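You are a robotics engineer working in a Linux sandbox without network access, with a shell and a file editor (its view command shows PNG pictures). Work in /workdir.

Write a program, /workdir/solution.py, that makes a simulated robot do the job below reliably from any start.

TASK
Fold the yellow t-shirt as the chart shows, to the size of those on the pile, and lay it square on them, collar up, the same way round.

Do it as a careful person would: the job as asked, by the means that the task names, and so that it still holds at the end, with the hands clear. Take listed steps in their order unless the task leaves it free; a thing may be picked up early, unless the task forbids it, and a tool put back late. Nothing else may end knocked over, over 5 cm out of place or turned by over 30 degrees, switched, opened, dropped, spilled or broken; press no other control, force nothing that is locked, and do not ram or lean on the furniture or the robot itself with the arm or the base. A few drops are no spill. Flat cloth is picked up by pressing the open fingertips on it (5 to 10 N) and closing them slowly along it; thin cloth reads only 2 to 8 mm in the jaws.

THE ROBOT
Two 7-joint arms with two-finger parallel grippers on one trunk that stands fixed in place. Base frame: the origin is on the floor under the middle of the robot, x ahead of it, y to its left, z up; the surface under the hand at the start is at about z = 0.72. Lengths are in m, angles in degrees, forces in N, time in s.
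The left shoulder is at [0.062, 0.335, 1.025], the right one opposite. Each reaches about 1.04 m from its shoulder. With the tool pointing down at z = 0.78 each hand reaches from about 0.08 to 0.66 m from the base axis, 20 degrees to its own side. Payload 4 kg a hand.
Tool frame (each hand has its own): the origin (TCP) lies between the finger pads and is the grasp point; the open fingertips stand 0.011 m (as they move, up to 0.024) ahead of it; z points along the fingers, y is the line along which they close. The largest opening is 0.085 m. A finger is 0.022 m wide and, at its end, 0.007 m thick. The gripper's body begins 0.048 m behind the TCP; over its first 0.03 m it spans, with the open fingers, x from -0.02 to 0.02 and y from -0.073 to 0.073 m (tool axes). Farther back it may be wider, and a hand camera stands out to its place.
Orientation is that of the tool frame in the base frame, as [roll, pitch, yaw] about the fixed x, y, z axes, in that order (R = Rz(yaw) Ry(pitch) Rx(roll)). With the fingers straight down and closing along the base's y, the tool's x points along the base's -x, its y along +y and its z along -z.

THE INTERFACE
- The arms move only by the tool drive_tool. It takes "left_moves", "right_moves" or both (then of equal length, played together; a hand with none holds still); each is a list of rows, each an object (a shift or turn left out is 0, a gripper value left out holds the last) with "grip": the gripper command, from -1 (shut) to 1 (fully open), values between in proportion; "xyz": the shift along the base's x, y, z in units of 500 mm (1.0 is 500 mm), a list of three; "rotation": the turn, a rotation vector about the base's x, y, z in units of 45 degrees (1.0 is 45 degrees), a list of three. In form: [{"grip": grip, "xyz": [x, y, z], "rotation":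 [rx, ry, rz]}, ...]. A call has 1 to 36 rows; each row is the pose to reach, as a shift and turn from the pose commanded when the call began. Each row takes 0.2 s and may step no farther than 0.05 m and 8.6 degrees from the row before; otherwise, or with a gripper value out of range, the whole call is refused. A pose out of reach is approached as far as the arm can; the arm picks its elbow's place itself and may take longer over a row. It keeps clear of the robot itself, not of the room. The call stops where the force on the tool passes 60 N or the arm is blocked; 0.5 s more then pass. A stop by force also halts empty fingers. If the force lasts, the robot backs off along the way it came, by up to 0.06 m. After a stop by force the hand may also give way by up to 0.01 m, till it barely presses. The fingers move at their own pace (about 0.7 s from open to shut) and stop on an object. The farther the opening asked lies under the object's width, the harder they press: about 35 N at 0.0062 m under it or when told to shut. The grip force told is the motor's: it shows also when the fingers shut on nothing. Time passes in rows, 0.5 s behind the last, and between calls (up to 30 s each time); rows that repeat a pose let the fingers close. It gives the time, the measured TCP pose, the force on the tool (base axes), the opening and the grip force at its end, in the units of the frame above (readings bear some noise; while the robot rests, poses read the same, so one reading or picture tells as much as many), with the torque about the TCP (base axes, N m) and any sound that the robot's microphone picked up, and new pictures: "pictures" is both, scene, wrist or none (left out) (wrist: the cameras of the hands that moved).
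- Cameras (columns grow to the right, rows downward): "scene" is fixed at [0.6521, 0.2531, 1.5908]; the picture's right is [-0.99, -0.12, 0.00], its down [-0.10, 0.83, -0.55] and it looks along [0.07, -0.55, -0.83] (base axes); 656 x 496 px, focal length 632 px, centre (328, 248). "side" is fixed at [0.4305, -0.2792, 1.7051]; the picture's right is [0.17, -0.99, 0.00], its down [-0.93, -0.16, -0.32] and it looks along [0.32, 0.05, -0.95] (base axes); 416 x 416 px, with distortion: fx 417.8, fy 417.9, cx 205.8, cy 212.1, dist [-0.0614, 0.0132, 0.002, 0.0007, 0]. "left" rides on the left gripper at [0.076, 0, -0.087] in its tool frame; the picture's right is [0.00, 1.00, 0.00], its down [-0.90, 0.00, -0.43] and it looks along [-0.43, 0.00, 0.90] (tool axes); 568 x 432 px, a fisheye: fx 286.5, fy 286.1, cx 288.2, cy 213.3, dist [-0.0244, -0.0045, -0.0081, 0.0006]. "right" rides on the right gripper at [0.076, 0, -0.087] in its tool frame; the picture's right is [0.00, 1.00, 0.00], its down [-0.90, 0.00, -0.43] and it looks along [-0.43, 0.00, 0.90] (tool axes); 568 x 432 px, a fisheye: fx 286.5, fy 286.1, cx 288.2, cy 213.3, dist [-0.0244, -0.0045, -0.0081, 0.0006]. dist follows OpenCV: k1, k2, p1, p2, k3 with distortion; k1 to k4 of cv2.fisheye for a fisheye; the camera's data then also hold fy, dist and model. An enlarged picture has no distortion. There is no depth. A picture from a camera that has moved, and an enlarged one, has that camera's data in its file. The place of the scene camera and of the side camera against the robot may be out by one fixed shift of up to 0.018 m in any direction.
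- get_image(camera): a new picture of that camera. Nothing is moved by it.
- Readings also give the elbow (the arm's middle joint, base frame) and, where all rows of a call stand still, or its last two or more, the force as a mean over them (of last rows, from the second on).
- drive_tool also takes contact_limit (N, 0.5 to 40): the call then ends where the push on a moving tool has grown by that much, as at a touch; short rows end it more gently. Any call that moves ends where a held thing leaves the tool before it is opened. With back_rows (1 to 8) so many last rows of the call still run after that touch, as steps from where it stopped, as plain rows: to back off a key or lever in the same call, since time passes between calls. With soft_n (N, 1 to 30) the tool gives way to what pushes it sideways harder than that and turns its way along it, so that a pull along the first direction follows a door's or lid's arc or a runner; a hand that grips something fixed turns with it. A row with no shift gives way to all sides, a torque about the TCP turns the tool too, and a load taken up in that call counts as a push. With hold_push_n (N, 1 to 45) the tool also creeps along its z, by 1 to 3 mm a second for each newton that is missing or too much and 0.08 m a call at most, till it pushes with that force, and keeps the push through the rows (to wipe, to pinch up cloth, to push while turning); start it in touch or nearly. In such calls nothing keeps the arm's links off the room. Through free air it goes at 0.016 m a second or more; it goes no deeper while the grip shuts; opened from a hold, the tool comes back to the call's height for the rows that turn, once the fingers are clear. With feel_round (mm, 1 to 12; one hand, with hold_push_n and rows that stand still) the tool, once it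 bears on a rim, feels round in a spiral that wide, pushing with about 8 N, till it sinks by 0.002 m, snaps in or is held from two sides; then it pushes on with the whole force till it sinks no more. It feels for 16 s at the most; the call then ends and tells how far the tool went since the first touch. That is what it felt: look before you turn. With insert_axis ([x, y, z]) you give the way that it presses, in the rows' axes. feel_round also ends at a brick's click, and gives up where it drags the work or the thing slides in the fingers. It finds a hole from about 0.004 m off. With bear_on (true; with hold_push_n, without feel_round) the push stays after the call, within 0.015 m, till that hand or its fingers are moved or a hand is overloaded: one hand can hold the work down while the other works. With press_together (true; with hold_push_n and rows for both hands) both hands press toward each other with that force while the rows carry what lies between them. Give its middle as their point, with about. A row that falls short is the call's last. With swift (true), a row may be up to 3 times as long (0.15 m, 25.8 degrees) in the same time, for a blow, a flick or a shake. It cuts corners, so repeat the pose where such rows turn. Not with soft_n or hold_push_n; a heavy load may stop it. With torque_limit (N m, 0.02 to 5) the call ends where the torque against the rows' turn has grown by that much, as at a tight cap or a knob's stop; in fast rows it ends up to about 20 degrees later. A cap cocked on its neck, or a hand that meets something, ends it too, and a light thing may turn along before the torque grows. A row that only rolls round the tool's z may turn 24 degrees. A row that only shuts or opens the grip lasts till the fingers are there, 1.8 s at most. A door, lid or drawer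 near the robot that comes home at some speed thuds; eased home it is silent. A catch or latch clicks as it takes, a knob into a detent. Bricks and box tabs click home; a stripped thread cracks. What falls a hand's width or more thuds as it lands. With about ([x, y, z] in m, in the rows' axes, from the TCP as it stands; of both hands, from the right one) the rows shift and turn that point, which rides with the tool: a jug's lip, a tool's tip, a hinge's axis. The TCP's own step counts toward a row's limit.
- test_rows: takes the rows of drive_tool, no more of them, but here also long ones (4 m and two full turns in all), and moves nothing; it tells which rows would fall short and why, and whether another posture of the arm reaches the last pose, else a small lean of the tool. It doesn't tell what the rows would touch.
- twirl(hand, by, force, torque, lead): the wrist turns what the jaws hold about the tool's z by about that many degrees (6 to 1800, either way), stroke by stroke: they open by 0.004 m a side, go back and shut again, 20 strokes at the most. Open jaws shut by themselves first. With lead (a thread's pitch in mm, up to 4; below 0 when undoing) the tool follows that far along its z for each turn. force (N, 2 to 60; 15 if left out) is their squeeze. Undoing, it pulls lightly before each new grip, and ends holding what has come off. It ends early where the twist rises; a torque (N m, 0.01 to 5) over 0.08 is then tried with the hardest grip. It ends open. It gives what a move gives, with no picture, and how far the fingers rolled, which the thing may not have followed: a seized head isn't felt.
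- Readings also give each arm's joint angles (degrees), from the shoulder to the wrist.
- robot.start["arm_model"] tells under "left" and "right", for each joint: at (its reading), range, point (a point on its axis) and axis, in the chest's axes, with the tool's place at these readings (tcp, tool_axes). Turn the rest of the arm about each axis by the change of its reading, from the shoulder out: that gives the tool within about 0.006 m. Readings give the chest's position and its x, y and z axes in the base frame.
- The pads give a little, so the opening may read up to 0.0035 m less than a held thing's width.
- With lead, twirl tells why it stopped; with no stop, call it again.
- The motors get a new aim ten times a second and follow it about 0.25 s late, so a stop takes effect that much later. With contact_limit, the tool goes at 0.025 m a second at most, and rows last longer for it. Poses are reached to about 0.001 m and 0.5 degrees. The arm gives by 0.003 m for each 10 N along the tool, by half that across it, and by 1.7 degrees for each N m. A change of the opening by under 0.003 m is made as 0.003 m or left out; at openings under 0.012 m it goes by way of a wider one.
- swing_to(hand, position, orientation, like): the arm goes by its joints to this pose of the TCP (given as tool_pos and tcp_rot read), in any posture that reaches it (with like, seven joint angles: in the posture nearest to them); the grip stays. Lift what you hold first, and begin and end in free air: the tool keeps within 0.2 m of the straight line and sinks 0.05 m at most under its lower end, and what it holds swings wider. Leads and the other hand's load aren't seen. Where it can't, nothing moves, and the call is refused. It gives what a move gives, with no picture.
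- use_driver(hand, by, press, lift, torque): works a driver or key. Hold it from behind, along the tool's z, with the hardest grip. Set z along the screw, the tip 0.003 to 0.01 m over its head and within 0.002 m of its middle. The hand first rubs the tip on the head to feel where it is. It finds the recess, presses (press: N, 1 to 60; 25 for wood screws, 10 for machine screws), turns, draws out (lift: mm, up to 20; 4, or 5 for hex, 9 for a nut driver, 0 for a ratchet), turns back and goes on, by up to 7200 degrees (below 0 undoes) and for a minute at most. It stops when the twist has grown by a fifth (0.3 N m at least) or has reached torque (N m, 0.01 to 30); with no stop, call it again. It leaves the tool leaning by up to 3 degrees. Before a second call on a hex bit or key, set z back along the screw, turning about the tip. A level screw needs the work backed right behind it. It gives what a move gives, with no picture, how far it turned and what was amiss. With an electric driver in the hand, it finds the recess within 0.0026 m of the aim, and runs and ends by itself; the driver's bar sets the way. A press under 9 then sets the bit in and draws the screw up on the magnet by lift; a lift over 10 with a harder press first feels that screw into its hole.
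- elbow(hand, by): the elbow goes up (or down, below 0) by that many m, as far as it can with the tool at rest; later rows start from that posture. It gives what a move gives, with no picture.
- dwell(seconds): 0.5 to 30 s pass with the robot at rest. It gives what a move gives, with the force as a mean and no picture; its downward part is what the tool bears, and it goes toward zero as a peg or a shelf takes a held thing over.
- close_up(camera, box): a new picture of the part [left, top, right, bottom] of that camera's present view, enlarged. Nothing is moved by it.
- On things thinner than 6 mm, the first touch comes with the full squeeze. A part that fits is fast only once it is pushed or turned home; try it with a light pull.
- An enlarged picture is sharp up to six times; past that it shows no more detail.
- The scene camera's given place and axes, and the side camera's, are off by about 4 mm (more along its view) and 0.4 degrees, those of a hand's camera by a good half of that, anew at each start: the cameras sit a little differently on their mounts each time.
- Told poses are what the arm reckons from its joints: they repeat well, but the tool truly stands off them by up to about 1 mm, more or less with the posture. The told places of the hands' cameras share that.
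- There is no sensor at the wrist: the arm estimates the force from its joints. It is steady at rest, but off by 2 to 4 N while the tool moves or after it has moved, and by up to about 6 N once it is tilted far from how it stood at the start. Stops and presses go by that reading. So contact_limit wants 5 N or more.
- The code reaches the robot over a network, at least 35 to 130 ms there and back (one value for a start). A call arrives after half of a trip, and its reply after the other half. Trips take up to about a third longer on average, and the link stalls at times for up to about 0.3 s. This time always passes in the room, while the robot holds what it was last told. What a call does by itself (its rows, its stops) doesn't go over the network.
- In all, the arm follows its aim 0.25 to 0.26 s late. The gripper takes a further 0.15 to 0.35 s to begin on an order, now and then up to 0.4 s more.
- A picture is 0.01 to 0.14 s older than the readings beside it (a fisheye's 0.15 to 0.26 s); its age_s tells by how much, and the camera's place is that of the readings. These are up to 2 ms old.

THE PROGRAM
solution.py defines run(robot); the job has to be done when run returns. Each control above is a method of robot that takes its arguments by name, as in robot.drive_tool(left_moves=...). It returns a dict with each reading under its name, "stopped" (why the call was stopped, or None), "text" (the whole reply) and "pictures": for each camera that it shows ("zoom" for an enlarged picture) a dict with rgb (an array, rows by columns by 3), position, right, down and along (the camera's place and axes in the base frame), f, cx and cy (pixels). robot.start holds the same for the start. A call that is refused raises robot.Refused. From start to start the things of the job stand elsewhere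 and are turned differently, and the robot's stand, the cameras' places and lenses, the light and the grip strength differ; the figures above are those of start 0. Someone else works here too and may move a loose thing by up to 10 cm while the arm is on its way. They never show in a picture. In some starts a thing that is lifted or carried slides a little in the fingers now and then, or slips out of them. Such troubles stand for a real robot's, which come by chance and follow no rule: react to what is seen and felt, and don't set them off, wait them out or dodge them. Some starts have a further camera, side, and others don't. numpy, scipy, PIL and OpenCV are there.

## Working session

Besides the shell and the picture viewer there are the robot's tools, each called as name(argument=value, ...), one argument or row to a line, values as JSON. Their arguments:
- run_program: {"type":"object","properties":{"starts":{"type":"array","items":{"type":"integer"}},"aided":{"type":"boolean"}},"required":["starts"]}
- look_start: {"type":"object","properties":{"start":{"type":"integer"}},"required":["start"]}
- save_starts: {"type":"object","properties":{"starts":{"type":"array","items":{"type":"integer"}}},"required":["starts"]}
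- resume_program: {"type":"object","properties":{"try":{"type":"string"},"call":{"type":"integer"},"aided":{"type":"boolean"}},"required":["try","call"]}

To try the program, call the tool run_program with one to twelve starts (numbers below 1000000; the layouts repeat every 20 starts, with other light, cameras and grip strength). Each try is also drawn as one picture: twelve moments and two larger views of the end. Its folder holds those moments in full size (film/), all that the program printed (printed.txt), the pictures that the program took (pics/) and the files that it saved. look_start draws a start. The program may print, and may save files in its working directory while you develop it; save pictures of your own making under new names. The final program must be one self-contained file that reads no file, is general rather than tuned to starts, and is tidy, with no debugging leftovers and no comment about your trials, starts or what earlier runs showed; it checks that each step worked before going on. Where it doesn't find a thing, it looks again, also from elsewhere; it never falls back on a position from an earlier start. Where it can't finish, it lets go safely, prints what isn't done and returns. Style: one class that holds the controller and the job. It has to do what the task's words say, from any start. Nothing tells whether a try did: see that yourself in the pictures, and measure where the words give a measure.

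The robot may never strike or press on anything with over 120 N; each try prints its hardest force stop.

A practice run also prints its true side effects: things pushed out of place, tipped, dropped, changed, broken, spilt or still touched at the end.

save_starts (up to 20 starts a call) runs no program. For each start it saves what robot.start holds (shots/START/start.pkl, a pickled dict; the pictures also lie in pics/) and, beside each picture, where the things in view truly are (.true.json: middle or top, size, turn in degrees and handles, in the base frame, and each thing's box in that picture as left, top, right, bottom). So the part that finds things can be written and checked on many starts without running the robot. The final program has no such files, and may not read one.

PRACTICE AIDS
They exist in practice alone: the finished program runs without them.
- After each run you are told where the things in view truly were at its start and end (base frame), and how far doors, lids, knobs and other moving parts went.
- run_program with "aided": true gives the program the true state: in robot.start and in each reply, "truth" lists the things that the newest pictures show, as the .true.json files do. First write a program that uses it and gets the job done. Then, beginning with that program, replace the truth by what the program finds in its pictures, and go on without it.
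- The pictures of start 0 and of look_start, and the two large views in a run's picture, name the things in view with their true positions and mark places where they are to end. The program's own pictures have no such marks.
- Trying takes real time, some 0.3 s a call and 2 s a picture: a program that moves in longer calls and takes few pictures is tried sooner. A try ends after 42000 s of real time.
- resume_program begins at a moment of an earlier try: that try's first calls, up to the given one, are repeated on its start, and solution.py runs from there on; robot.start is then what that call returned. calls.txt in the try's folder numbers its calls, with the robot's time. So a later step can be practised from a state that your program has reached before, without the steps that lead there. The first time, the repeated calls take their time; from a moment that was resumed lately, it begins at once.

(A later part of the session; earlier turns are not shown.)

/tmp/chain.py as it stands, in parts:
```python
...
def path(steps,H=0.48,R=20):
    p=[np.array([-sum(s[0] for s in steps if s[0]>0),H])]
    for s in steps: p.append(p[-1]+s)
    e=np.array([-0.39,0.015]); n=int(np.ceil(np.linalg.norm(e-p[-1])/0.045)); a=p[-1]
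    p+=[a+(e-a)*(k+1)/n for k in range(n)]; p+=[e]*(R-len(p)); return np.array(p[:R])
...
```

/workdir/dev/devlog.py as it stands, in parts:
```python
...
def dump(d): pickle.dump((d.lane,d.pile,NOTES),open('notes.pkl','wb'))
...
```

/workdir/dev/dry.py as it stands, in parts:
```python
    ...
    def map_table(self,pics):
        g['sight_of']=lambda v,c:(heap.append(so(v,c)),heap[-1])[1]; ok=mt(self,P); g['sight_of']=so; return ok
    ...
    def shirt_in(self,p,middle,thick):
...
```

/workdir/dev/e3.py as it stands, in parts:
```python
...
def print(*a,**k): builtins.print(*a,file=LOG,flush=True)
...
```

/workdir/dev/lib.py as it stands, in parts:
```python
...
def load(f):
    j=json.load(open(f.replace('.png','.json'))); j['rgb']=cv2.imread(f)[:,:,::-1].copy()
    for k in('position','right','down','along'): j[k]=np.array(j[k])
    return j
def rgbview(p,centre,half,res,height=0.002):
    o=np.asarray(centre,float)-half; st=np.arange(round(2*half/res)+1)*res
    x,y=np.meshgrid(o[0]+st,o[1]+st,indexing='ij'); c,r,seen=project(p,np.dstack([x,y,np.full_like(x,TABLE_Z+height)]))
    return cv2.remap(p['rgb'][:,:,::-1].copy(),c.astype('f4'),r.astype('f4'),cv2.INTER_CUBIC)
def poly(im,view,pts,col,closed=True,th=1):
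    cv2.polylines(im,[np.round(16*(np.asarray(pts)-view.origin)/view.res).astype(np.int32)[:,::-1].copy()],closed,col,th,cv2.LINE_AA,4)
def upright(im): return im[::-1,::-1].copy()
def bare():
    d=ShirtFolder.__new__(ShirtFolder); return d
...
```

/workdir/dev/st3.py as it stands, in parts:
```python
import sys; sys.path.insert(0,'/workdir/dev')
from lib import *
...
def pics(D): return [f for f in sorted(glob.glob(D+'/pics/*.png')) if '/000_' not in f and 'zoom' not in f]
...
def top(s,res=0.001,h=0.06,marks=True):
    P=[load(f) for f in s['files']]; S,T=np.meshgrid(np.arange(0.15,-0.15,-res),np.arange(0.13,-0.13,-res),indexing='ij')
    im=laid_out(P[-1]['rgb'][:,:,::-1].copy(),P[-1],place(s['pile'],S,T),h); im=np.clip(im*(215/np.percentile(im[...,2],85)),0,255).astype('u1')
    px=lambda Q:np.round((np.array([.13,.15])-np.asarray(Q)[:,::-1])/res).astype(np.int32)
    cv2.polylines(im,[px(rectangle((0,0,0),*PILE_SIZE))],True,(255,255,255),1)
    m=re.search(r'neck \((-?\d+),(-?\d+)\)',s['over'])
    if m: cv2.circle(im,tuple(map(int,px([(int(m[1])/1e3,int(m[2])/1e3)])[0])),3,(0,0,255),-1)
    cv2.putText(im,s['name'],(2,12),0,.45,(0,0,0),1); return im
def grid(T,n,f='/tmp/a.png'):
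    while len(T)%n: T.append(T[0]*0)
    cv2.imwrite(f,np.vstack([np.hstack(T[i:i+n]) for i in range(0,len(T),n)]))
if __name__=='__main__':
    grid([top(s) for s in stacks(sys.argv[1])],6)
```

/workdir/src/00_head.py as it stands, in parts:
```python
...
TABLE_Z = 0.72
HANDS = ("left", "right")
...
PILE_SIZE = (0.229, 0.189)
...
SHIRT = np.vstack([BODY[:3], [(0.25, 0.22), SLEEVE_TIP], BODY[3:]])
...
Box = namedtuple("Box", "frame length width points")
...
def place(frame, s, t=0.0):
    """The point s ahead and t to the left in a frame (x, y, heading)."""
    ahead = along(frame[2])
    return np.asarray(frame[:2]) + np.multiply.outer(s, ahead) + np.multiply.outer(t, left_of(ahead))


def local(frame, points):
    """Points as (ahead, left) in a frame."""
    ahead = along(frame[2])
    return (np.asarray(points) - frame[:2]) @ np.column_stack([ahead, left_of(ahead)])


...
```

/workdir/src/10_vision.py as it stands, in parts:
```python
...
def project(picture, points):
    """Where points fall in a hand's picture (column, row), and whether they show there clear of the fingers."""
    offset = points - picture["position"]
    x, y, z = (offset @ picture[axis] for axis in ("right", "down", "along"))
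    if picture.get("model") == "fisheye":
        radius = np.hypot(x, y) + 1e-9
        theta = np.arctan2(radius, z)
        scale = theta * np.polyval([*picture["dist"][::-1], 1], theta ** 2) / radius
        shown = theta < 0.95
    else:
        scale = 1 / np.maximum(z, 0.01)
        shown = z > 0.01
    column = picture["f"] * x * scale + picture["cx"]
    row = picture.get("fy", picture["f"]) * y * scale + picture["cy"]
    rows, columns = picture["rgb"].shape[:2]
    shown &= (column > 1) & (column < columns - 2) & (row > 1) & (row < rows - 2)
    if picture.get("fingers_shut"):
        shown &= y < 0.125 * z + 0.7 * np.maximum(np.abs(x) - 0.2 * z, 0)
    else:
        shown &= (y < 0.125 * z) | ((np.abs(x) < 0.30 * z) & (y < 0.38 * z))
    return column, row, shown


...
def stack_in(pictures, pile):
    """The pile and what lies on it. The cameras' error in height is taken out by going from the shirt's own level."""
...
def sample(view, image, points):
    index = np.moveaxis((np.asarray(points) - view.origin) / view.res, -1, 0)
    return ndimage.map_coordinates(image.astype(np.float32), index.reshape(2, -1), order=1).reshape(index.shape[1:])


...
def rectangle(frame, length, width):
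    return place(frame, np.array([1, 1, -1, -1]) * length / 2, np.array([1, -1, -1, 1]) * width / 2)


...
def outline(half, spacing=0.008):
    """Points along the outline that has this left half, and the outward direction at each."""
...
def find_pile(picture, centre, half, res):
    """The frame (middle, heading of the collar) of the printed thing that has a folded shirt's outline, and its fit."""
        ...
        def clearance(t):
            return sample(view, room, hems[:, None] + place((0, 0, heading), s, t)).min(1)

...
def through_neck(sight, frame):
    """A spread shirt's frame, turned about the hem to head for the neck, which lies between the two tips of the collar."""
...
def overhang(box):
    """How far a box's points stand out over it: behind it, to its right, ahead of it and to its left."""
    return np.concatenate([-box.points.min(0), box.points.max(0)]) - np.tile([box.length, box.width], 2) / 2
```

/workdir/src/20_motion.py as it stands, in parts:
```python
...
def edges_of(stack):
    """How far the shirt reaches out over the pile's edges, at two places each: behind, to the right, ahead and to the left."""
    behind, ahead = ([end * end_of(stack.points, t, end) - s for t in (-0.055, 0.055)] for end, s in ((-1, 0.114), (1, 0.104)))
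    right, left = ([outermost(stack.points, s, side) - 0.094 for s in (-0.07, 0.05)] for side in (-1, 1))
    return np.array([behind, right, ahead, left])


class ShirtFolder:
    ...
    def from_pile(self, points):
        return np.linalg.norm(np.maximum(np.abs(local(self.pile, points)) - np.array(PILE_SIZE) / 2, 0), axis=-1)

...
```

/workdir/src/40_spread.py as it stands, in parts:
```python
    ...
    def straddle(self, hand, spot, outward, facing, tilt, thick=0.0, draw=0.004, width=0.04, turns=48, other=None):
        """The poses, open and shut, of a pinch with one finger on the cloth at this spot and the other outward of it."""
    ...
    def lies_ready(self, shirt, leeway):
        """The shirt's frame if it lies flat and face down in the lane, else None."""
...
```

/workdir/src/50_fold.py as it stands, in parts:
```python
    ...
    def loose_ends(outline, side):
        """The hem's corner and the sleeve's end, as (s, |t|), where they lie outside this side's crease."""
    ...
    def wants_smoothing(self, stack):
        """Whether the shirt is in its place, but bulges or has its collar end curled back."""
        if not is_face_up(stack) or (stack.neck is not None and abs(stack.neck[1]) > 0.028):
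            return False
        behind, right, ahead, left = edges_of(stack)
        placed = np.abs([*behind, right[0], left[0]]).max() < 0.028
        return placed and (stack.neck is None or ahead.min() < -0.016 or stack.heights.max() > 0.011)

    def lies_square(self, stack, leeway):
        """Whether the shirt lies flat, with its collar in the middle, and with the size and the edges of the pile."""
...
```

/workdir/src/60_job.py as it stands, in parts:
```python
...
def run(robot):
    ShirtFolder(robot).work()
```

```bash
cd /workdir; cp solution.py old/final23.py; cp -r src old/src23; md5sum solution.py
```

```text
eb42516d5a3f24be33978d5e64cd6d03  solution.py
```

run_program(
  starts=[222,223,227,228,229,230,231,232,233,236,238,239],
)

```text
start 222: the program ran to its end; ended at 574 s after 235 calls; force stops 0; side effects: none; picture: runs/023_start222/film.png
truly, at the start (base frame, m): yellow t-shirt middle [0.688, 0.31, 0.746], its own corners (two of the hem, then the upper outer ends) [[0.704, 0.3, 0.721], [0.681, 0.363, 0.721], [0.666, 0.402, 0.725], [0.74, 0.226, 0.721]], the middle of its top edge [0.708, 0.423, 0.721], 24% lying open
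truly, at the end (base frame, m): yellow t-shirt middle [0.708, -0.036, 0.774], its own corners (two of the hem, then the upper outer ends) [[0.791, -0.015, 0.776], [0.785, -0.089, 0.772], [0.761, -0.097, 0.776], [0.763, -0.039, 0.779]], the middle of its top edge [0.81, -0.061, 0.764], 28% lying open; folded yellow t-shirt middle [0.723, -0.043, 0.751], turned -93.0 degrees; folded yellow t-shirt middle [0.733, -0.055, 0.73], turned -96.0 degrees

start 223: the program ran to its end; ended at 1038 s after 399 calls; force stops 0; side effects: none; picture: runs/023_start223/film.png
truly, at the start (base frame, m): yellow t-shirt middle [0.713, -0.34, 0.746], its own corners (two of the hem, then the upper outer ends) [[0.724, -0.355, 0.721], [0.727, -0.288, 0.721], [0.729, -0.246, 0.725], [0.728, -0.437, 0.721]], the middle of its top edge [0.776, -0.243, 0.721], 24% lying open; folded yellow t-shirt middle [0.521, -0.565, 0.751], turned -130.0 degrees; folded yellow t-shirt middle [0.527, -0.577, 0.73], turned -133.0 degrees; folding chart middle [0.685, -0.867, 0.853], turned -154.0 degrees
truly, at the end (base frame, m): yellow t-shirt middle [0.524, -0.545, 0.777], its own corners (two of the hem, then the upper outer ends) [[0.612, -0.589, 0.78], [0.569, -0.638, 0.773], [0.514, -0.535, 0.771], [0.602, -0.511, 0.775]], the middle of its top edge [0.591, -0.613, 0.78], 25% lying open; folded yellow t-shirt middle [0.521, -0.565, 0.751], turned -131.0 degrees; folded yellow t-shirt middle [0.527, -0.577, 0.73], turned -133.0 degrees

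start 227: the program ran to its end; ended at 570 s after 230 calls; force stops 0; side effects: none; picture: runs/023_start227/film.png
truly, at the start (base frame, m): yellow t-shirt middle [0.659, 0.033, 0.746], its own corners (two of the hem, then the upper outer ends) [[0.675, 0.024, 0.721], [0.651, 0.086, 0.721], [0.635, 0.125, 0.725], [0.712, -0.05, 0.721]], the middle of its top edge [0.676, 0.147, 0.721], 24% lying open; folded yellow t-shirt middle [0.645, -0.344, 0.751], turned -88.0 degrees; folded yellow t-shirt middle [0.656, -0.351, 0.73], turned -90.0 degrees
truly, at the end (base frame, m): yellow t-shirt middle [0.643, -0.349, 0.775], its own corners (two of the hem, then the upper outer ends) [[0.719, -0.3, 0.776], [0.726, -0.391, 0.769], [0.7, -0.402, 0.774], [0.671, -0.305, 0.779]], the middle of its top edge [0.755, -0.366, 0.763], 27% lying open; folded yellow t-shirt middle [0.645, -0.344, 0.751], turned -88.0 degrees; folded yellow t-shirt middle [0.656, -0.351, 0.73], turned -90.0 degrees

start 228: the program ran to its end; ended at 263 s after 102 calls; force stops 0; side effects: none; picture: runs/023_start228/film.png
truly, at the start (base frame, m): yellow t-shirt middle [0.623, -0.043, 0.746], its own corners (two of the hem, then the upper outer ends) [[0.638, -0.055, 0.721], [0.621, 0.01, 0.721], [0.61, 0.051, 0.725], [0.666, -0.132, 0.721]], the middle of its top edge [0.653, 0.067, 0.721], 24% lying open; folded yellow t-shirt middle [0.698, -0.276, 0.751], turned -110.0 degrees; folded yellow t-shirt middle [0.704, -0.285, 0.73], turned -112.0 degrees
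truly, at the end (base frame, m): yellow t-shirt middle [0.688, -0.275, 0.776], its own corners (two of the hem, then the upper outer ends) [[0.788, -0.282, 0.772], [0.76, -0.34, 0.772], [0.689, -0.342, 0.776], [0.728, -0.25, 0.778]], the middle of its top edge [0.785, -0.316, 0.767], 25% lying open; folded yellow t-shirt middle [0.698, -0.276, 0.751], turned -110.0 degrees; folded yellow t-shirt middle [0.704, -0.285, 0.73], turned -112.0 degrees

start 229: the program ran to its end; ended at 356 s after 150 calls; force stops 0; side effects: none; picture: runs/023_start229/film.png
truly, at the start (base frame, m): yellow t-shirt middle [0.721, 0.411, 0.746], its own corners (two of the hem, then the upper outer ends) [[0.74, 0.409, 0.721], [0.693, 0.456, 0.721], [0.662, 0.486, 0.725], [0.803, 0.357, 0.721]], the middle of its top edge [0.692, 0.522, 0.721], 24% lying open
truly, at the end (base frame, m): yellow t-shirt middle [0.686, 0.078, 0.774], its own corners (two of the hem, then the upper outer ends) [[0.764, 0.14, 0.772], [0.77, 0.066, 0.77], [0.733, 0.023, 0.774], [0.713, 0.156, 0.771]], the middle of its top edge [0.786, 0.13, 0.764], 29% lying open; folded yellow t-shirt middle [0.702, 0.081, 0.751], turned -71.0 degrees; folded yellow t-shirt middle [0.715, 0.08, 0.73], turned -74.0 degrees

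start 230: the program ran to its end; ended at 234 s after 102 calls; force stops 0; side effects: none; picture: runs/023_start230/film.png
truly, at the start (base frame, m): yellow t-shirt middle [0.685, -0.051, 0.746], its own corners (two of the hem, then the upper outer ends) [[0.702, -0.061, 0.721], [0.678, 0.002, 0.721], [0.663, 0.041, 0.725], [0.738, -0.135, 0.721]], the middle of its top edge [0.705, 0.062, 0.721], 24% lying open; folded yellow t-shirt middle [0.672, -0.328, 0.751], turned -102.0 degrees; folded yellow t-shirt middle [0.68, -0.341, 0.73], turned -105.0 degrees
truly, at the end (base frame, m): yellow t-shirt middle [0.664, -0.325, 0.775], its own corners (two of the hem, then the upper outer ends) [[0.777, -0.326, 0.772], [0.708, -0.386, 0.773], [0.654, -0.371, 0.775], [0.689, -0.27, 0.77]], the middle of its top edge [0.775, -0.34, 0.782], 26% lying open; folded yellow t-shirt middle [0.673, -0.328, 0.751], turned -102.0 degrees; folded yellow t-shirt middle [0.68, -0.341, 0.73], turned -105.0 degrees

start 231: the program ran to its end; ended at 250 s after 103 calls; force stops 0; side effects: none; picture: runs/023_start231/film.png
truly, at the start (base frame, m): yellow t-shirt middle [0.657, 0.228, 0.746], its own corners (two of the hem, then the upper outer ends) [[0.676, 0.224, 0.721], [0.634, 0.276, 0.721], [0.607, 0.309, 0.725], [0.734, 0.165, 0.721]], the middle of its top edge [0.64, 0.342, 0.721], 24% lying open; folded yellow t-shirt middle [0.713, -0.107, 0.751], turned -71.0 degrees; folded yellow t-shirt middle [0.726, -0.108, 0.73], turned -74.0 degrees
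truly, at the end (base frame, m): yellow t-shirt middle [0.699, -0.116, 0.775], its own corners (two of the hem, then the upper outer ends) [[0.779, -0.066, 0.772], [0.768, -0.137, 0.775], [0.722, -0.131, 0.779], [0.678, -0.072, 0.782]], the middle of its top edge [0.798, -0.08, 0.766], 26% lying open; folded yellow t-shirt middle [0.713, -0.107, 0.751], turned -71.0 degrees; folded yellow t-shirt middle [0.726, -0.108, 0.73], turned -74.0 degrees

start 232: the program ran to its end; ended at 290 s after 119 calls; force stops 0; side effects: none; picture: runs/023_start232/film.png
truly, at the start (base frame, m): yellow t-shirt middle [0.721, 0.219, 0.746], its own corners (two of the hem, then the upper outer ends) [[0.738, 0.212, 0.721], [0.708, 0.271, 0.721], [0.689, 0.309, 0.725], [0.782, 0.142, 0.721]], the middle of its top edge [0.729, 0.334, 0.721], 24% lying open; folded yellow t-shirt middle [0.724, -0.128, 0.751], turned -97.0 degrees
truly, at the end (base frame, m): yellow t-shirt middle [0.719, -0.127, 0.774], its own corners (two of the hem, then the upper outer ends) [[0.797, -0.101, 0.776], [0.787, -0.159, 0.779], [0.785, -0.116, 0.771], [0.766, -0.067, 0.771]], the middle of its top edge [0.822, -0.141, 0.763], 28% lying open; folded yellow t-shirt middle [0.724, -0.128, 0.751], turned -97.0 degrees; folded yellow t-shirt middle [0.733, -0.144, 0.73], turned -100.0 degrees

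start 233: the program ran to its end; ended at 569 s after 234 calls; force stops 0; side effects: none; picture: runs/023_start233/film.png
truly, at the start (base frame, m): yellow t-shirt middle [0.693, -0.232, 0.746], its own corners (two of the hem, then the upper outer ends) [[0.703, -0.248, 0.721], [0.711, -0.182, 0.721], [0.716, -0.14, 0.725], [0.701, -0.33, 0.721]], the middle of its top edge [0.763, -0.141, 0.721], 24% lying open; folded yellow t-shirt middle [0.453, -0.515, 0.751], turned -146.0 degrees; folded yellow t-shirt middle [0.449, -0.53, 0.73], turned -149.0 degrees; folding chart middle [0.855, -0.642, 0.853], turned -148.0 degrees
truly, at the end (base frame, m): yellow t-shirt middle [0.448, -0.504, 0.774], its own corners (two of the hem, then the upper outer ends) [[0.531, -0.559, 0.779], [0.474, -0.601, 0.775], [0.427, -0.538, 0.772], [0.543, -0.511, 0.776]], the middle of its top edge [0.488, -0.606, 0.775], 27% lying open; folded yellow t-shirt middle [0.453, -0.515, 0.751], turned -146.0 degrees; folded yellow t-shirt middle [0.449, -0.53, 0.73], turned -149.0 degrees

start 236: the program ran to its end; ended at 253 s after 151 calls; force stops 0; side effects: none; picture: runs/023_start236/film.png
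truly, at the start (base frame, m): yellow t-shirt middle [0.67, 0.355, 0.746], its own corners (two of the hem, then the upper outer ends) [[0.689, 0.356, 0.721], [0.635, 0.395, 0.721], [0.6, 0.42, 0.725], [0.76, 0.314, 0.721]], the middle of its top edge [0.624, 0.46, 0.721], 24% lying open; folded yellow t-shirt middle [0.738, 0.114, 0.751], turned -89.0 degrees; folded yellow t-shirt middle [0.748, 0.106, 0.73], turned -92.0 degrees
truly, at the end (base frame, m): yellow t-shirt middle [0.709, 0.449, 0.725], its own corners (two of the hem, then the upper outer ends) [[0.491, 0.283, 0.726], [0.488, 0.59, 0.731], [0.788, 0.596, 0.721], [0.817, 0.251, 0.721]], the middle of its top edge [0.907, 0.463, 0.722], 92% lying open
Not done: the shirt is not folded neatly onto the pile, because the hands do not reach a side of the shirt.

start 238: the program ran to its end; ended at 300 s after 120 calls; force stops 0; side effects: none; picture: runs/023_start238/film.png
truly, at the start (base frame, m): yellow t-shirt middle [0.61, 0.299, 0.746], its own corners (two of the hem, then the upper outer ends) [[0.626, 0.29, 0.721], [0.601, 0.352, 0.721], [0.585, 0.391, 0.725], [0.664, 0.216, 0.721]], the middle of its top edge [0.627, 0.413, 0.721], 24% lying open; folded yellow t-shirt middle [0.736, -0.094, 0.751], turned -76.0 degrees
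truly, at the end (base frame, m): yellow t-shirt middle [0.725, -0.093, 0.775], its own corners (two of the hem, then the upper outer ends) [[0.824, -0.042, 0.774], [0.794, -0.099, 0.77], [0.77, -0.107, 0.773], [0.745, -0.014, 0.771]], the middle of its top edge [0.823, -0.061, 0.768], 27% lying open; folded yellow t-shirt middle [0.736, -0.094, 0.751], turned -76.0 degrees; folded yellow t-shirt middle [0.749, -0.093, 0.73], turned -79.0 degrees

start 239: the program ran to its end; ended at 239 s after 103 calls; force stops 0; side effects: none; picture: runs/023_start239/film.png
truly, at the start (base frame, m): yellow t-shirt middle [0.653, 0.205, 0.746], its own corners (two of the hem, then the upper outer ends) [[0.668, 0.194, 0.721], [0.65, 0.258, 0.721], [0.638, 0.298, 0.725], [0.698, 0.117, 0.721]], the middle of its top edge [0.682, 0.316, 0.721], 24% lying open; folded yellow t-shirt middle [0.621, -0.153, 0.751], turned -87.0 degrees; folded yellow t-shirt middle [0.634, -0.158, 0.73], turned -89.0 degrees
truly, at the end (base frame, m): yellow t-shirt middle [0.606, -0.153, 0.774], its own corners (two of the hem, then the upper outer ends) [[0.71, -0.123, 0.78], [0.699, -0.19, 0.78], [0.667, -0.231, 0.777], [0.589, -0.151, 0.772]], the middle of its top edge [0.706, -0.149, 0.778], 26% lying open; folded yellow t-shirt middle [0.621, -0.153, 0.751], turned -87.0 degrees; folded yellow t-shirt middle [0.634, -0.158, 0.73], turned -89.0 degrees
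```

```bash
cd /workdir; md5sum solution.py; for d in runs/023_start*; do echo $d $(ls $d/pics | grep -c png) "$(cat $d/printed.txt | head -3)"; done; ls runs/023_start236/pics | grep png; tail -60 runs/023_start236/calls.txt | cut -c1-160
```

```text
eb42516d5a3f24be33978d5e64cd6d03  solution.py
runs/023_start222 52 
runs/023_start223 80 
runs/023_start227 47 
runs/023_start228 24 
runs/023_start229 32 
runs/023_start230 26 
runs/023_start231 26 
runs/023_start232 28 
runs/023_start233 50 
runs/023_start236 57 Not done: the shirt is not folded neatly onto the pile, because the hands do not reach a side of the shirt.
runs/023_start238 28 
runs/023_start239 26 
000_left.png
000_right.png
000_scene.png
000_side.png
005_left.png
006_right.png
008_left.png
009_right.png
013_left.png
026_left.png
038_left.png
049_left.png
054_left.png
058_left.png
061_left.png
065_left.png
069_left.png
070_right.png
072_left.png
073_right.png
076_left.png
081_left.png
084_left.png
088_left.png
091_left.png
095_left.png
096_right.png
098_left.png
099_right.png
103_left.png
107_left.png
111_left.png
114_left.png
117_left.png
121_left.png
122_right.png
124_left.png
125_right.png
128_left.png
133_left.png
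136_left.png
140_left.png
143_left.png
146_left.png
147_right.png
150_left.png
151_right.png
154_left.png
158_left.png
162_left.png
165_left.png
168_left.png
172_left.png
173_right.png
175_left.png
176_right.png
179_left.png
92 178.4 s drive_tool
93 179.5 s dwell
94 179.6 s get_image
95 183.2 s swing_to
96 185.4 s swing_to
97 185.6 s get_image
98 185.7 s get_image
99 187.1 s drive_tool
100 187.3 s get_image
101 187.5 s get_image
102 191.1 s drive_tool
103 192.2 s dwell
104 192.3 s get_image
105 195.0 s drive_tool
106 198.0 s drive_tool
107 199.1 s dwell
108 199.2 s get_image
109 201.1 s drive_tool
110 202.2 s dwell
111 202.4 s get_image
112 204.1 s drive_tool
113 205.3 s dwell
114 205.4 s get_image
115 207.6 s drive_tool
116 208.7 s dwell
117 208.8 s get_image
118 212.4 s swing_to
119 214.6 s swing_to
120 214.7 s get_image
121 214.9 s get_image
122 216.1 s drive_tool
123 216.2 s get_image
124 216.4 s get_image
125 220.0 s drive_tool
126 221.1 s dwell
127 221.3 s get_image
128 223.9 s drive_tool
129 226.3 s drive_tool
130 227.4 s dwell
131 227.6 s get_image
132 229.4 s drive_tool
133 230.5 s dwell
134 230.7 s get_image
135 233.1 s drive_tool
136 234.2 s dwell
137 234.4 s get_image
138 235.8 s drive_tool
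139 236.9 s dwell
140 237.0 s get_image
141 241.4 s swing_to
142 243.6 s swing_to
143 243.7 s get_image
144 243.8 s get_image
145 245.0 s drive_tool
146 245.2 s get_image
147 245.3 s get_image
148 248.9 s drive_tool
149 250.0 s dwell
150 250.1 s get_image
151 252.8 s drive_tool
```

View /workdir/runs/023_start236/film.png

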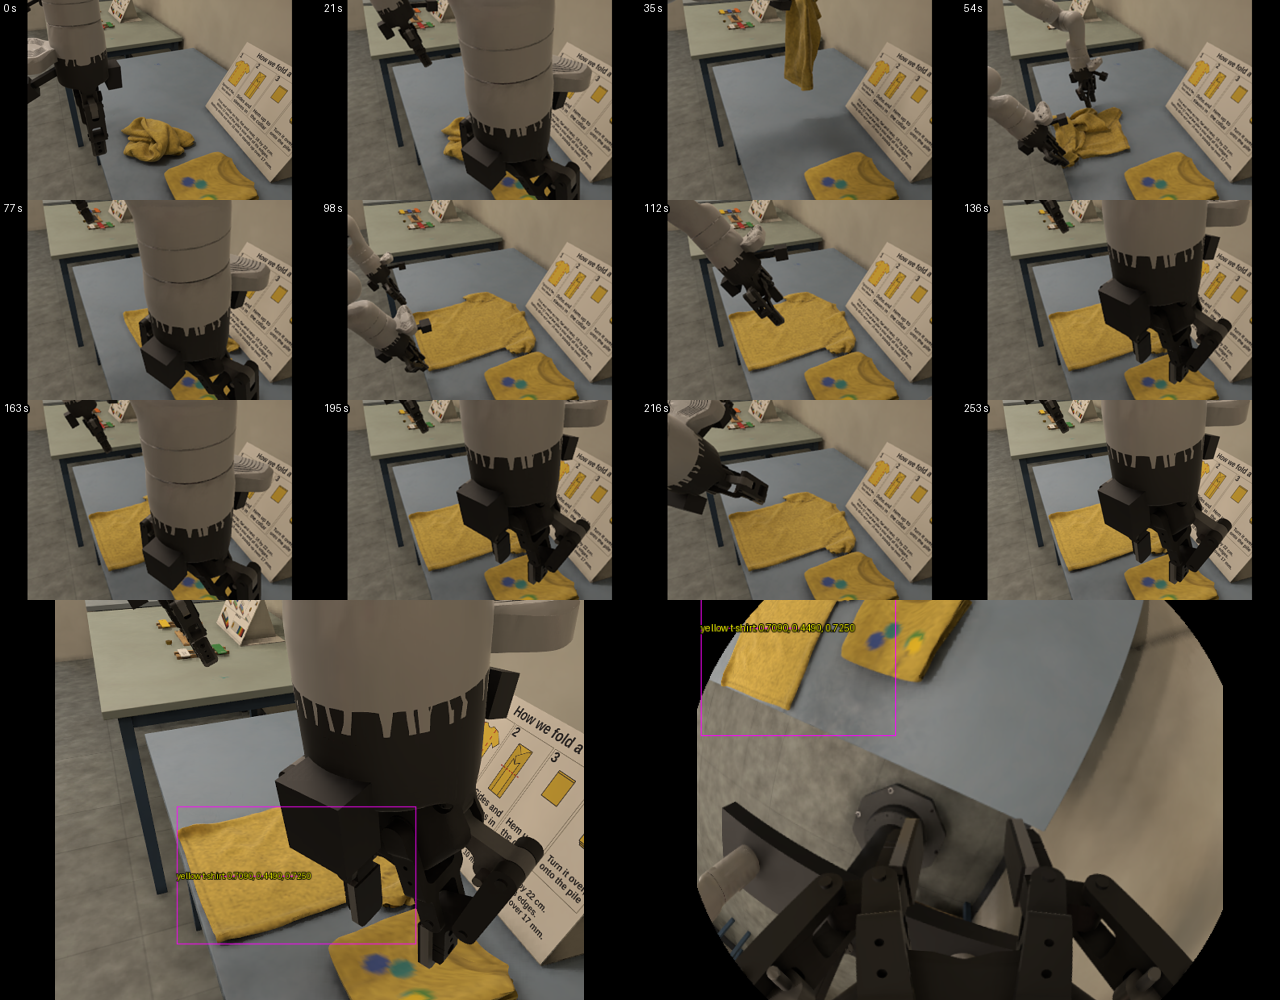

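```bash
cd /workdir; cat > dev/tidy.py <<'E'
import sys; sys.path.insert(0,'/workdir/dev')
from st3 import *
def groups(D):
    """pictures of a tidy run: ('survey',4 files) / ('stack',4 files) / ('look',1 file)"""
    P=pics(D); out=[]; i=0; z=lambda f:json.load(open(f[:-3]+'json'))['position'][2]-TABLE_Z; num=lambda f:int(f.split('/')[-1][:3])
    while i<len(P):
        if i+3<len(P) and num(P[i+1])==num(P[i])+1 and 'right' in P[i+1] and 'left' in P[i]: out.append(('survey',P[i:i+4])); i+=4
        elif i+3<len(P) and all(abs(z(f)-.40)<.008 for f in P[i:i+3]) and abs(z(P[i+3])-.46)<.008: out.append(('stack',P[i:i+4])); i+=4
        else: out.append(('pile' if abs(z(P[i])-.46)<.004 else 'look',P[i:i+1])); i+=1
    return out
def replay(D):
    d=bare(); d.pile=None
    for kind,F in groups(D):
        if kind=='survey': d.map_table([load(f) for f in F])
        if kind=='pile':
            p,fit=find_pile(load(F[0]),d.pile[:2],0.3,0.002)
            if fit>.5: d.pile=p
        yield kind,F,d
def report(D):
    name=D.split('/')[-1].replace('_start','_'); out=[]; k=0
    for kind,F,d in replay(D):
        if kind=='stack':
            o=stack_in([load(f) for f in F],d.pile); h=o.heights; k+=1
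            r0=lambda a:'('+','.join('%.0f'%x for x in np.ravel(a))+')'
            line=' '.join(map(str,['over',r0(1000*overhang(Box(d.pile,*PILE_SIZE,local(d.pile,o.whole.points)))),len(h),*(('H %.0f'%(1000*h.max()),'edges',r0(1000*edges_of(o)),'neck',None if o.neck is None else r0(1000*o.neck),'smooth',d.wants_smoothing(o),'square',[bool(d.lies_square(o,l)) for l in(0,.001,.002)]) if len(h) else ())]))
            out.append(dict(name=name+'.%d'%k,files=F,pile=d.pile,over=line,n=len(h)))
    return out
if __name__=='__main__':
    from multiprocessing import Pool
    R=sum(Pool(2).map(report,sorted(glob.glob('/workdir/runs/%s_start*'%sys.argv[1]))),[]); pickle.dump(R,open('/tmp/tidy%s.pkl'%sys.argv[1],'wb'))
    for s in R: print(s['name'],s['files'][0].split('/')[-1][:3],s['over'])
    grid([top(s) for s in R if s['n']>1500],7)
E
time python3 dev/tidy.py 023
```

```text
023_222.1 107 over (-6,-4,33,17) 9659 H 28 edges (-40,-33,-25,-9,23,40,-13,9) neck (131,1) smooth False square [False, False, False]
023_222.2 127 over (-6,-5,-16,-7) 0
023_222.3 249 over (7,-2,-10,15) 9923 H 12 edges (5,1,-8,-11,-11,-7,14,3) neck (91,-2) smooth True square [True, True, True]
023_222.4 268 over (8,-2,-12,15) 10043 H 6 edges (7,3,-6,-5,-7,-5,12,3) neck (97,-2) smooth False square [True, True, True]
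023_223.1 174 over (55,24,-16,17) 10575 H 34 edges (29,27,20,6,-14,-35,-0,14) neck (78,20) smooth False square [False, False, False]
023_223.2 193 over (-5,-6,-16,-7) 0
023_223.3 329 over (-4,-6,-17,-6) 0
023_223.4 425 over (-4,-6,-13,13) 8250 H 14 edges (-12,-13,-15,-20,-36,-15,10,5) neck (77,12) smooth True square [False, False, False]
023_223.5 444 over (-4,-6,-14,13) 8888 H 14 edges (-10,-12,-13,-15,-13,-10,10,6) neck (79,19) smooth True square [True, True, True]
023_227.1 059 over (-6,-7,-16,-9) 0
023_227.2 243 over (-8,1,-12,-1) 8460 H 28 edges (-7,-14,-1,-4,-18,-4,-5,-4) neck None smooth True square [False, False, False]
023_227.3 263 over (-8,-2,3,-1) 9267 H 10 edges (-7,-16,-5,-2,-0,12,-3,-4) neck (117,-22) smooth False square [False, True, True]
023_228.1 120 over (-1,-4,-10,-4) 9017 H 8 edges (-4,-7,-7,-5,-7,-5,-4,-6) neck (93,-1) smooth False square [True, True, True]
023_229.1 155 over (8,5,-1,2) 10083 H 12 edges (4,5,4,-5,-11,-4,1,2) neck (115,19) smooth True square [True, True, True]
023_229.2 175 over (9,5,-7,2) 10036 H 6 edges (5,8,3,-4,-5,-9,2,2) neck (98,17) smooth False square [True, True, True]
023_230.1 098 over (-1,0,-5,1) 9199 H 16 edges (-8,-8,-5,-1,-12,-8,-1,1) neck (93,9) smooth True square [True, True, True]
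023_230.2 118 over (-2,1,1,3) 9481 H 8 edges (-6,-8,-6,-1,-9,8,-1,2) neck (94,9) smooth False square [True, True, True]
023_231.1 100 over (5,2,-15,-6) 9099 H 20 edges (2,-1,3,-0,-19,-14,-10,-8) neck (88,-11) smooth True square [False, True, True]
023_231.2 121 over (4,2,-15,-5) 9184 H 10 edges (3,4,2,0,-7,-6,-10,-7) neck (91,-1) smooth False square [True, True, True]
023_232.1 119 over (1,3,-14,-4) 8666 H 38 edges (-9,0,2,-3,-19,-10,-8,-5) neck None smooth True square [False, False, False]
023_232.2 139 over (1,2,4,-3) 9620 H 12 edges (-9,0,-0,-3,14,1,-8,-3) neck (117,9) smooth True square [True, True, True]
023_233.1 113 over (6,-8,-26,-3) 0
023_233.2 246 over (5,-3,-6,5) 9197 H 20 edges (3,-2,-6,-6,-14,-17,2,-4) neck (85,-21) smooth True square [False, True, True]
023_233.3 266 over (4,-3,-7,4) 9393 H 10 edges (4,-4,-7,-3,-6,-10,0,-3) neck (92,-13) smooth False square [True, True, True]
023_236.1 054 over (-2,-6,-15,-5) 0
023_236.2 081 over (-2,-6,-15,-5) 0
023_236.3 107 over (-2,-6,-15,-5) 0
023_236.4 133 over (-2,-6,-15,-5) 0
023_236.5 158 over (-2,-6,-16,-5) 0
023_238.1 120 over (1,-1,-9,7) 9693 H 16 edges (-4,-10,-2,-4,-4,-0,6,5) neck (90,16) smooth True square [True, True, True]
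023_238.2 140 over (1,-1,-7,7) 9809 H 8 edges (0,-8,-1,-4,-4,3,5,5) neck (93,15) smooth False square [True, True, True]
023_239.1 099 over (0,-2,-15,6) 9150 H 18 edges (-2,-1,-8,-4,-23,-14,3,-5) neck (84,2) smooth True square [True, True, True]
023_239.2 120 over (3,-2,-13,6) 9408 H 14 edges (2,-1,-8,-5,-15,-4,3,-3) neck (86,2) smooth True square [True, True, True]
real	0m26.242s
user	0m44.923s
sys	0m1.572s
```

View /tmp/a.png

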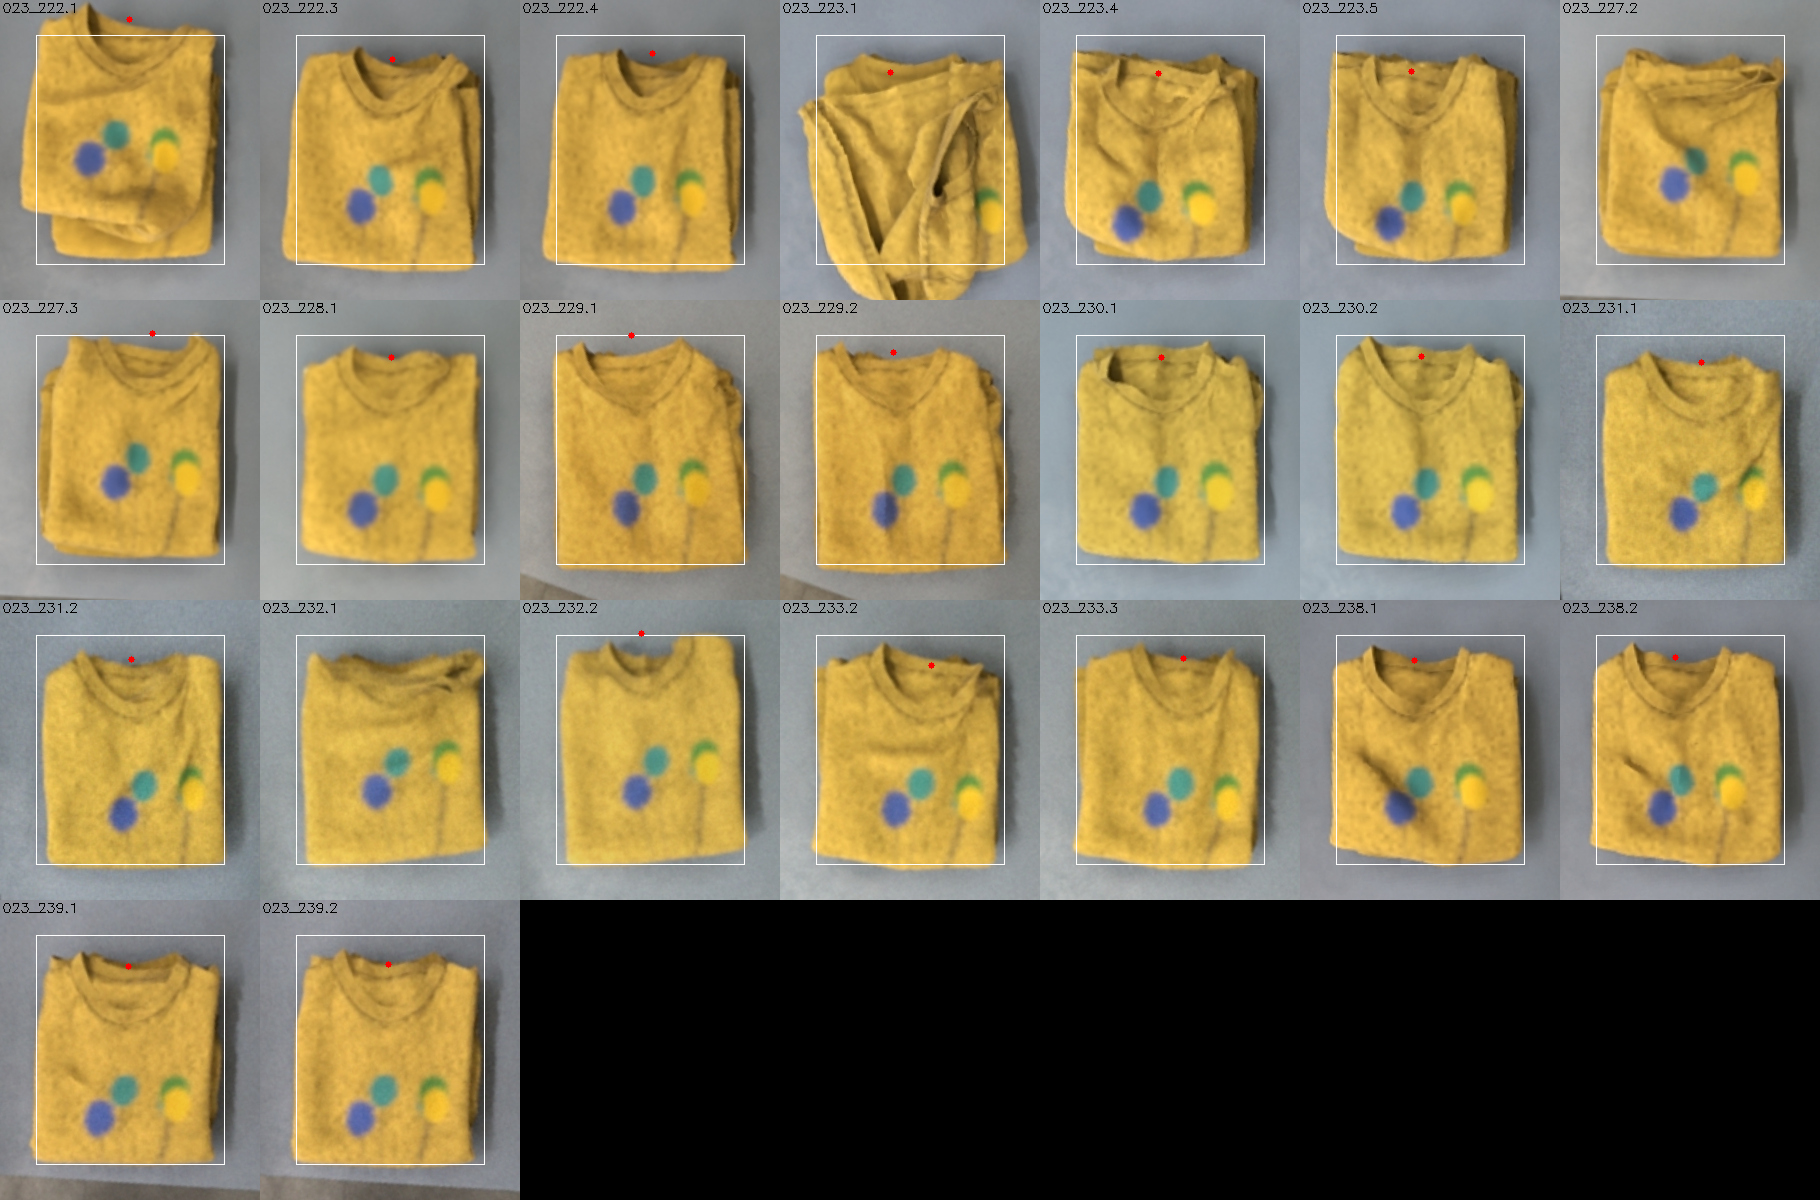

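```bash
cd /workdir; cat > /tmp/f236.py <<'E'
import sys; sys.path.insert(0,'/workdir/dev')
from tidy import *
T=[]
for kind,F,d in replay('/workdir/runs/023_start236'):
    if kind!='look' or int(F[0].split('/')[-1][:3])<49: continue
    p=load(F[0]); mid=place(d.lane,.21); sh=d.shirt_in(p,mid,0.004); fr=d.lies_ready(sh,0)
    if fr is None: print(F[0][-12:],'not ready'); continue
    fr=through_neck(sh,fr); ends=d.loose_ends(local(fr,sh.points),-1)
    print(F[0][-12:],'lane',d.lane,'pile',d.pile,'frame',fr,'ends',np.round(ends,3),'from pile',[round(float(d.from_pile(place(fr,s,-t))),3) for s,t in ends],'room',[round(float(sample(*d.room,place(fr,s,-t))),3) for s,t in ends])
    s,t=ends[-1]
    for hand in HANDS:
        for bite in (.022,.03,.04,.05):
            for w in (.04,.03):
                try: g=d.straddle(hand,place(fr,s,-(t-bite)),fr[2]-90,fr[2],10,turns=32,width=w); r='ok f%.0f sl %s cl %.3f'%(g[0].facing,g[0].slant.round(),d.clearance(g[0]))
                except OutOfReach as e: r=str(e)
                if len(T)==0: print('  ',hand,bite,w,r)
    im=rgbview(p,mid,.45,.002); poly(im,sh.view,rectangle(d.pile,*PILE_SIZE),(255,255,255)); poly(im,sh.view,place(fr,*outline(SHIRT)[0].T),(0,0,255)); poly(im,sh.view,place(d.lane,*outline(SHIRT)[0].T),(255,0,0))
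    for s,t in ends: poly(im,sh.view,rectangle((*place(fr,s,-t),0),.006,.006),(0,255,0))
    T.append(cv2.resize(upright(im),None,fx=1.6,fy=1.6))
cv2.imwrite('/tmp/a.png',np.hstack(T[:2]))
E
python3 /tmp/f236.py
cat > /tmp/seq.py <<'E'
import sys; sys.path.insert(0,'/workdir/dev')
from tidy import *
T=[]
for a in sys.argv[2:]:
    n,lo,hi=a.split(':'); run=n.split('_')
    for kind,F,d in replay('/workdir/runs/%s_start%s'%(run[0],run[1])):
        k=int(F[-1].split('/')[-1][:3])
        if k>int(hi): break
        if kind in('survey','pile') or k<int(lo): continue
        p=load(F[-1]); mid=place(d.lane,.21) if kind=='look' else d.pile[:2]
        im=upright(rgbview(p,mid,.33,.0022,.006)); im=np.clip(im*(200/np.percentile(im[...,2],90)),0,255).astype('u1'); cv2.putText(im,'%s #%d'%(run[1],k),(2,14),0,.5,(0,0,255),1); T.append(im)
grid(T,6,sys.argv[1])
E
python3 /tmp/seq.py /tmp/b.png 023_222:40:115 023_223:100:180 023_227:20:70 023_233:40:120
```

```text
049_left.png lane [0.48  0.435 0.   ] pile [0.745 0.115 0.341] frame [0.48  0.435 5.316] ends [[0.018 0.158]
 [0.341 0.228]] from pile [0.137, 0.03] room [0.418, 0.089]
   left 0.022 0.04 the left hand has no room to pinch the cloth
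   left 0.022 0.03 the left hand has no room to pinch the cloth
   left 0.03 0.04 the left hand has no room to pinch the cloth
   left 0.03 0.03 ok f-27 sl [18. -9.] cl 0.071
   left 0.04 0.04 ok f-27 sl [14. -7.] cl 0.065
   left 0.04 0.03 ok f-19 sl [15. -5.] cl 0.062
   left 0.05 0.04 ok f-11 sl [18. -3.] cl 0.071
   left 0.05 0.03 ok f5 sl [16.  1.] cl 0.059
   right 0.022 0.04 the right hand has no room to pinch the cloth
   right 0.022 0.03 the right hand has no room to pinch the cloth
   right 0.03 0.04 the right hand has no room to pinch the cloth
   right 0.03 0.03 the right hand has no room to pinch the cloth
   right 0.04 0.04 the right hand has no room to pinch the cloth
   right 0.04 0.03 the right hand has no room to pinch the cloth
   right 0.05 0.04 the right hand has no room to pinch the cloth
   right 0.05 0.03 the right hand has no room to pinch the cloth
076_left.png not ready
103_left.png not ready
128_left.png not ready
154_left.png not ready
179_left.png not ready
```

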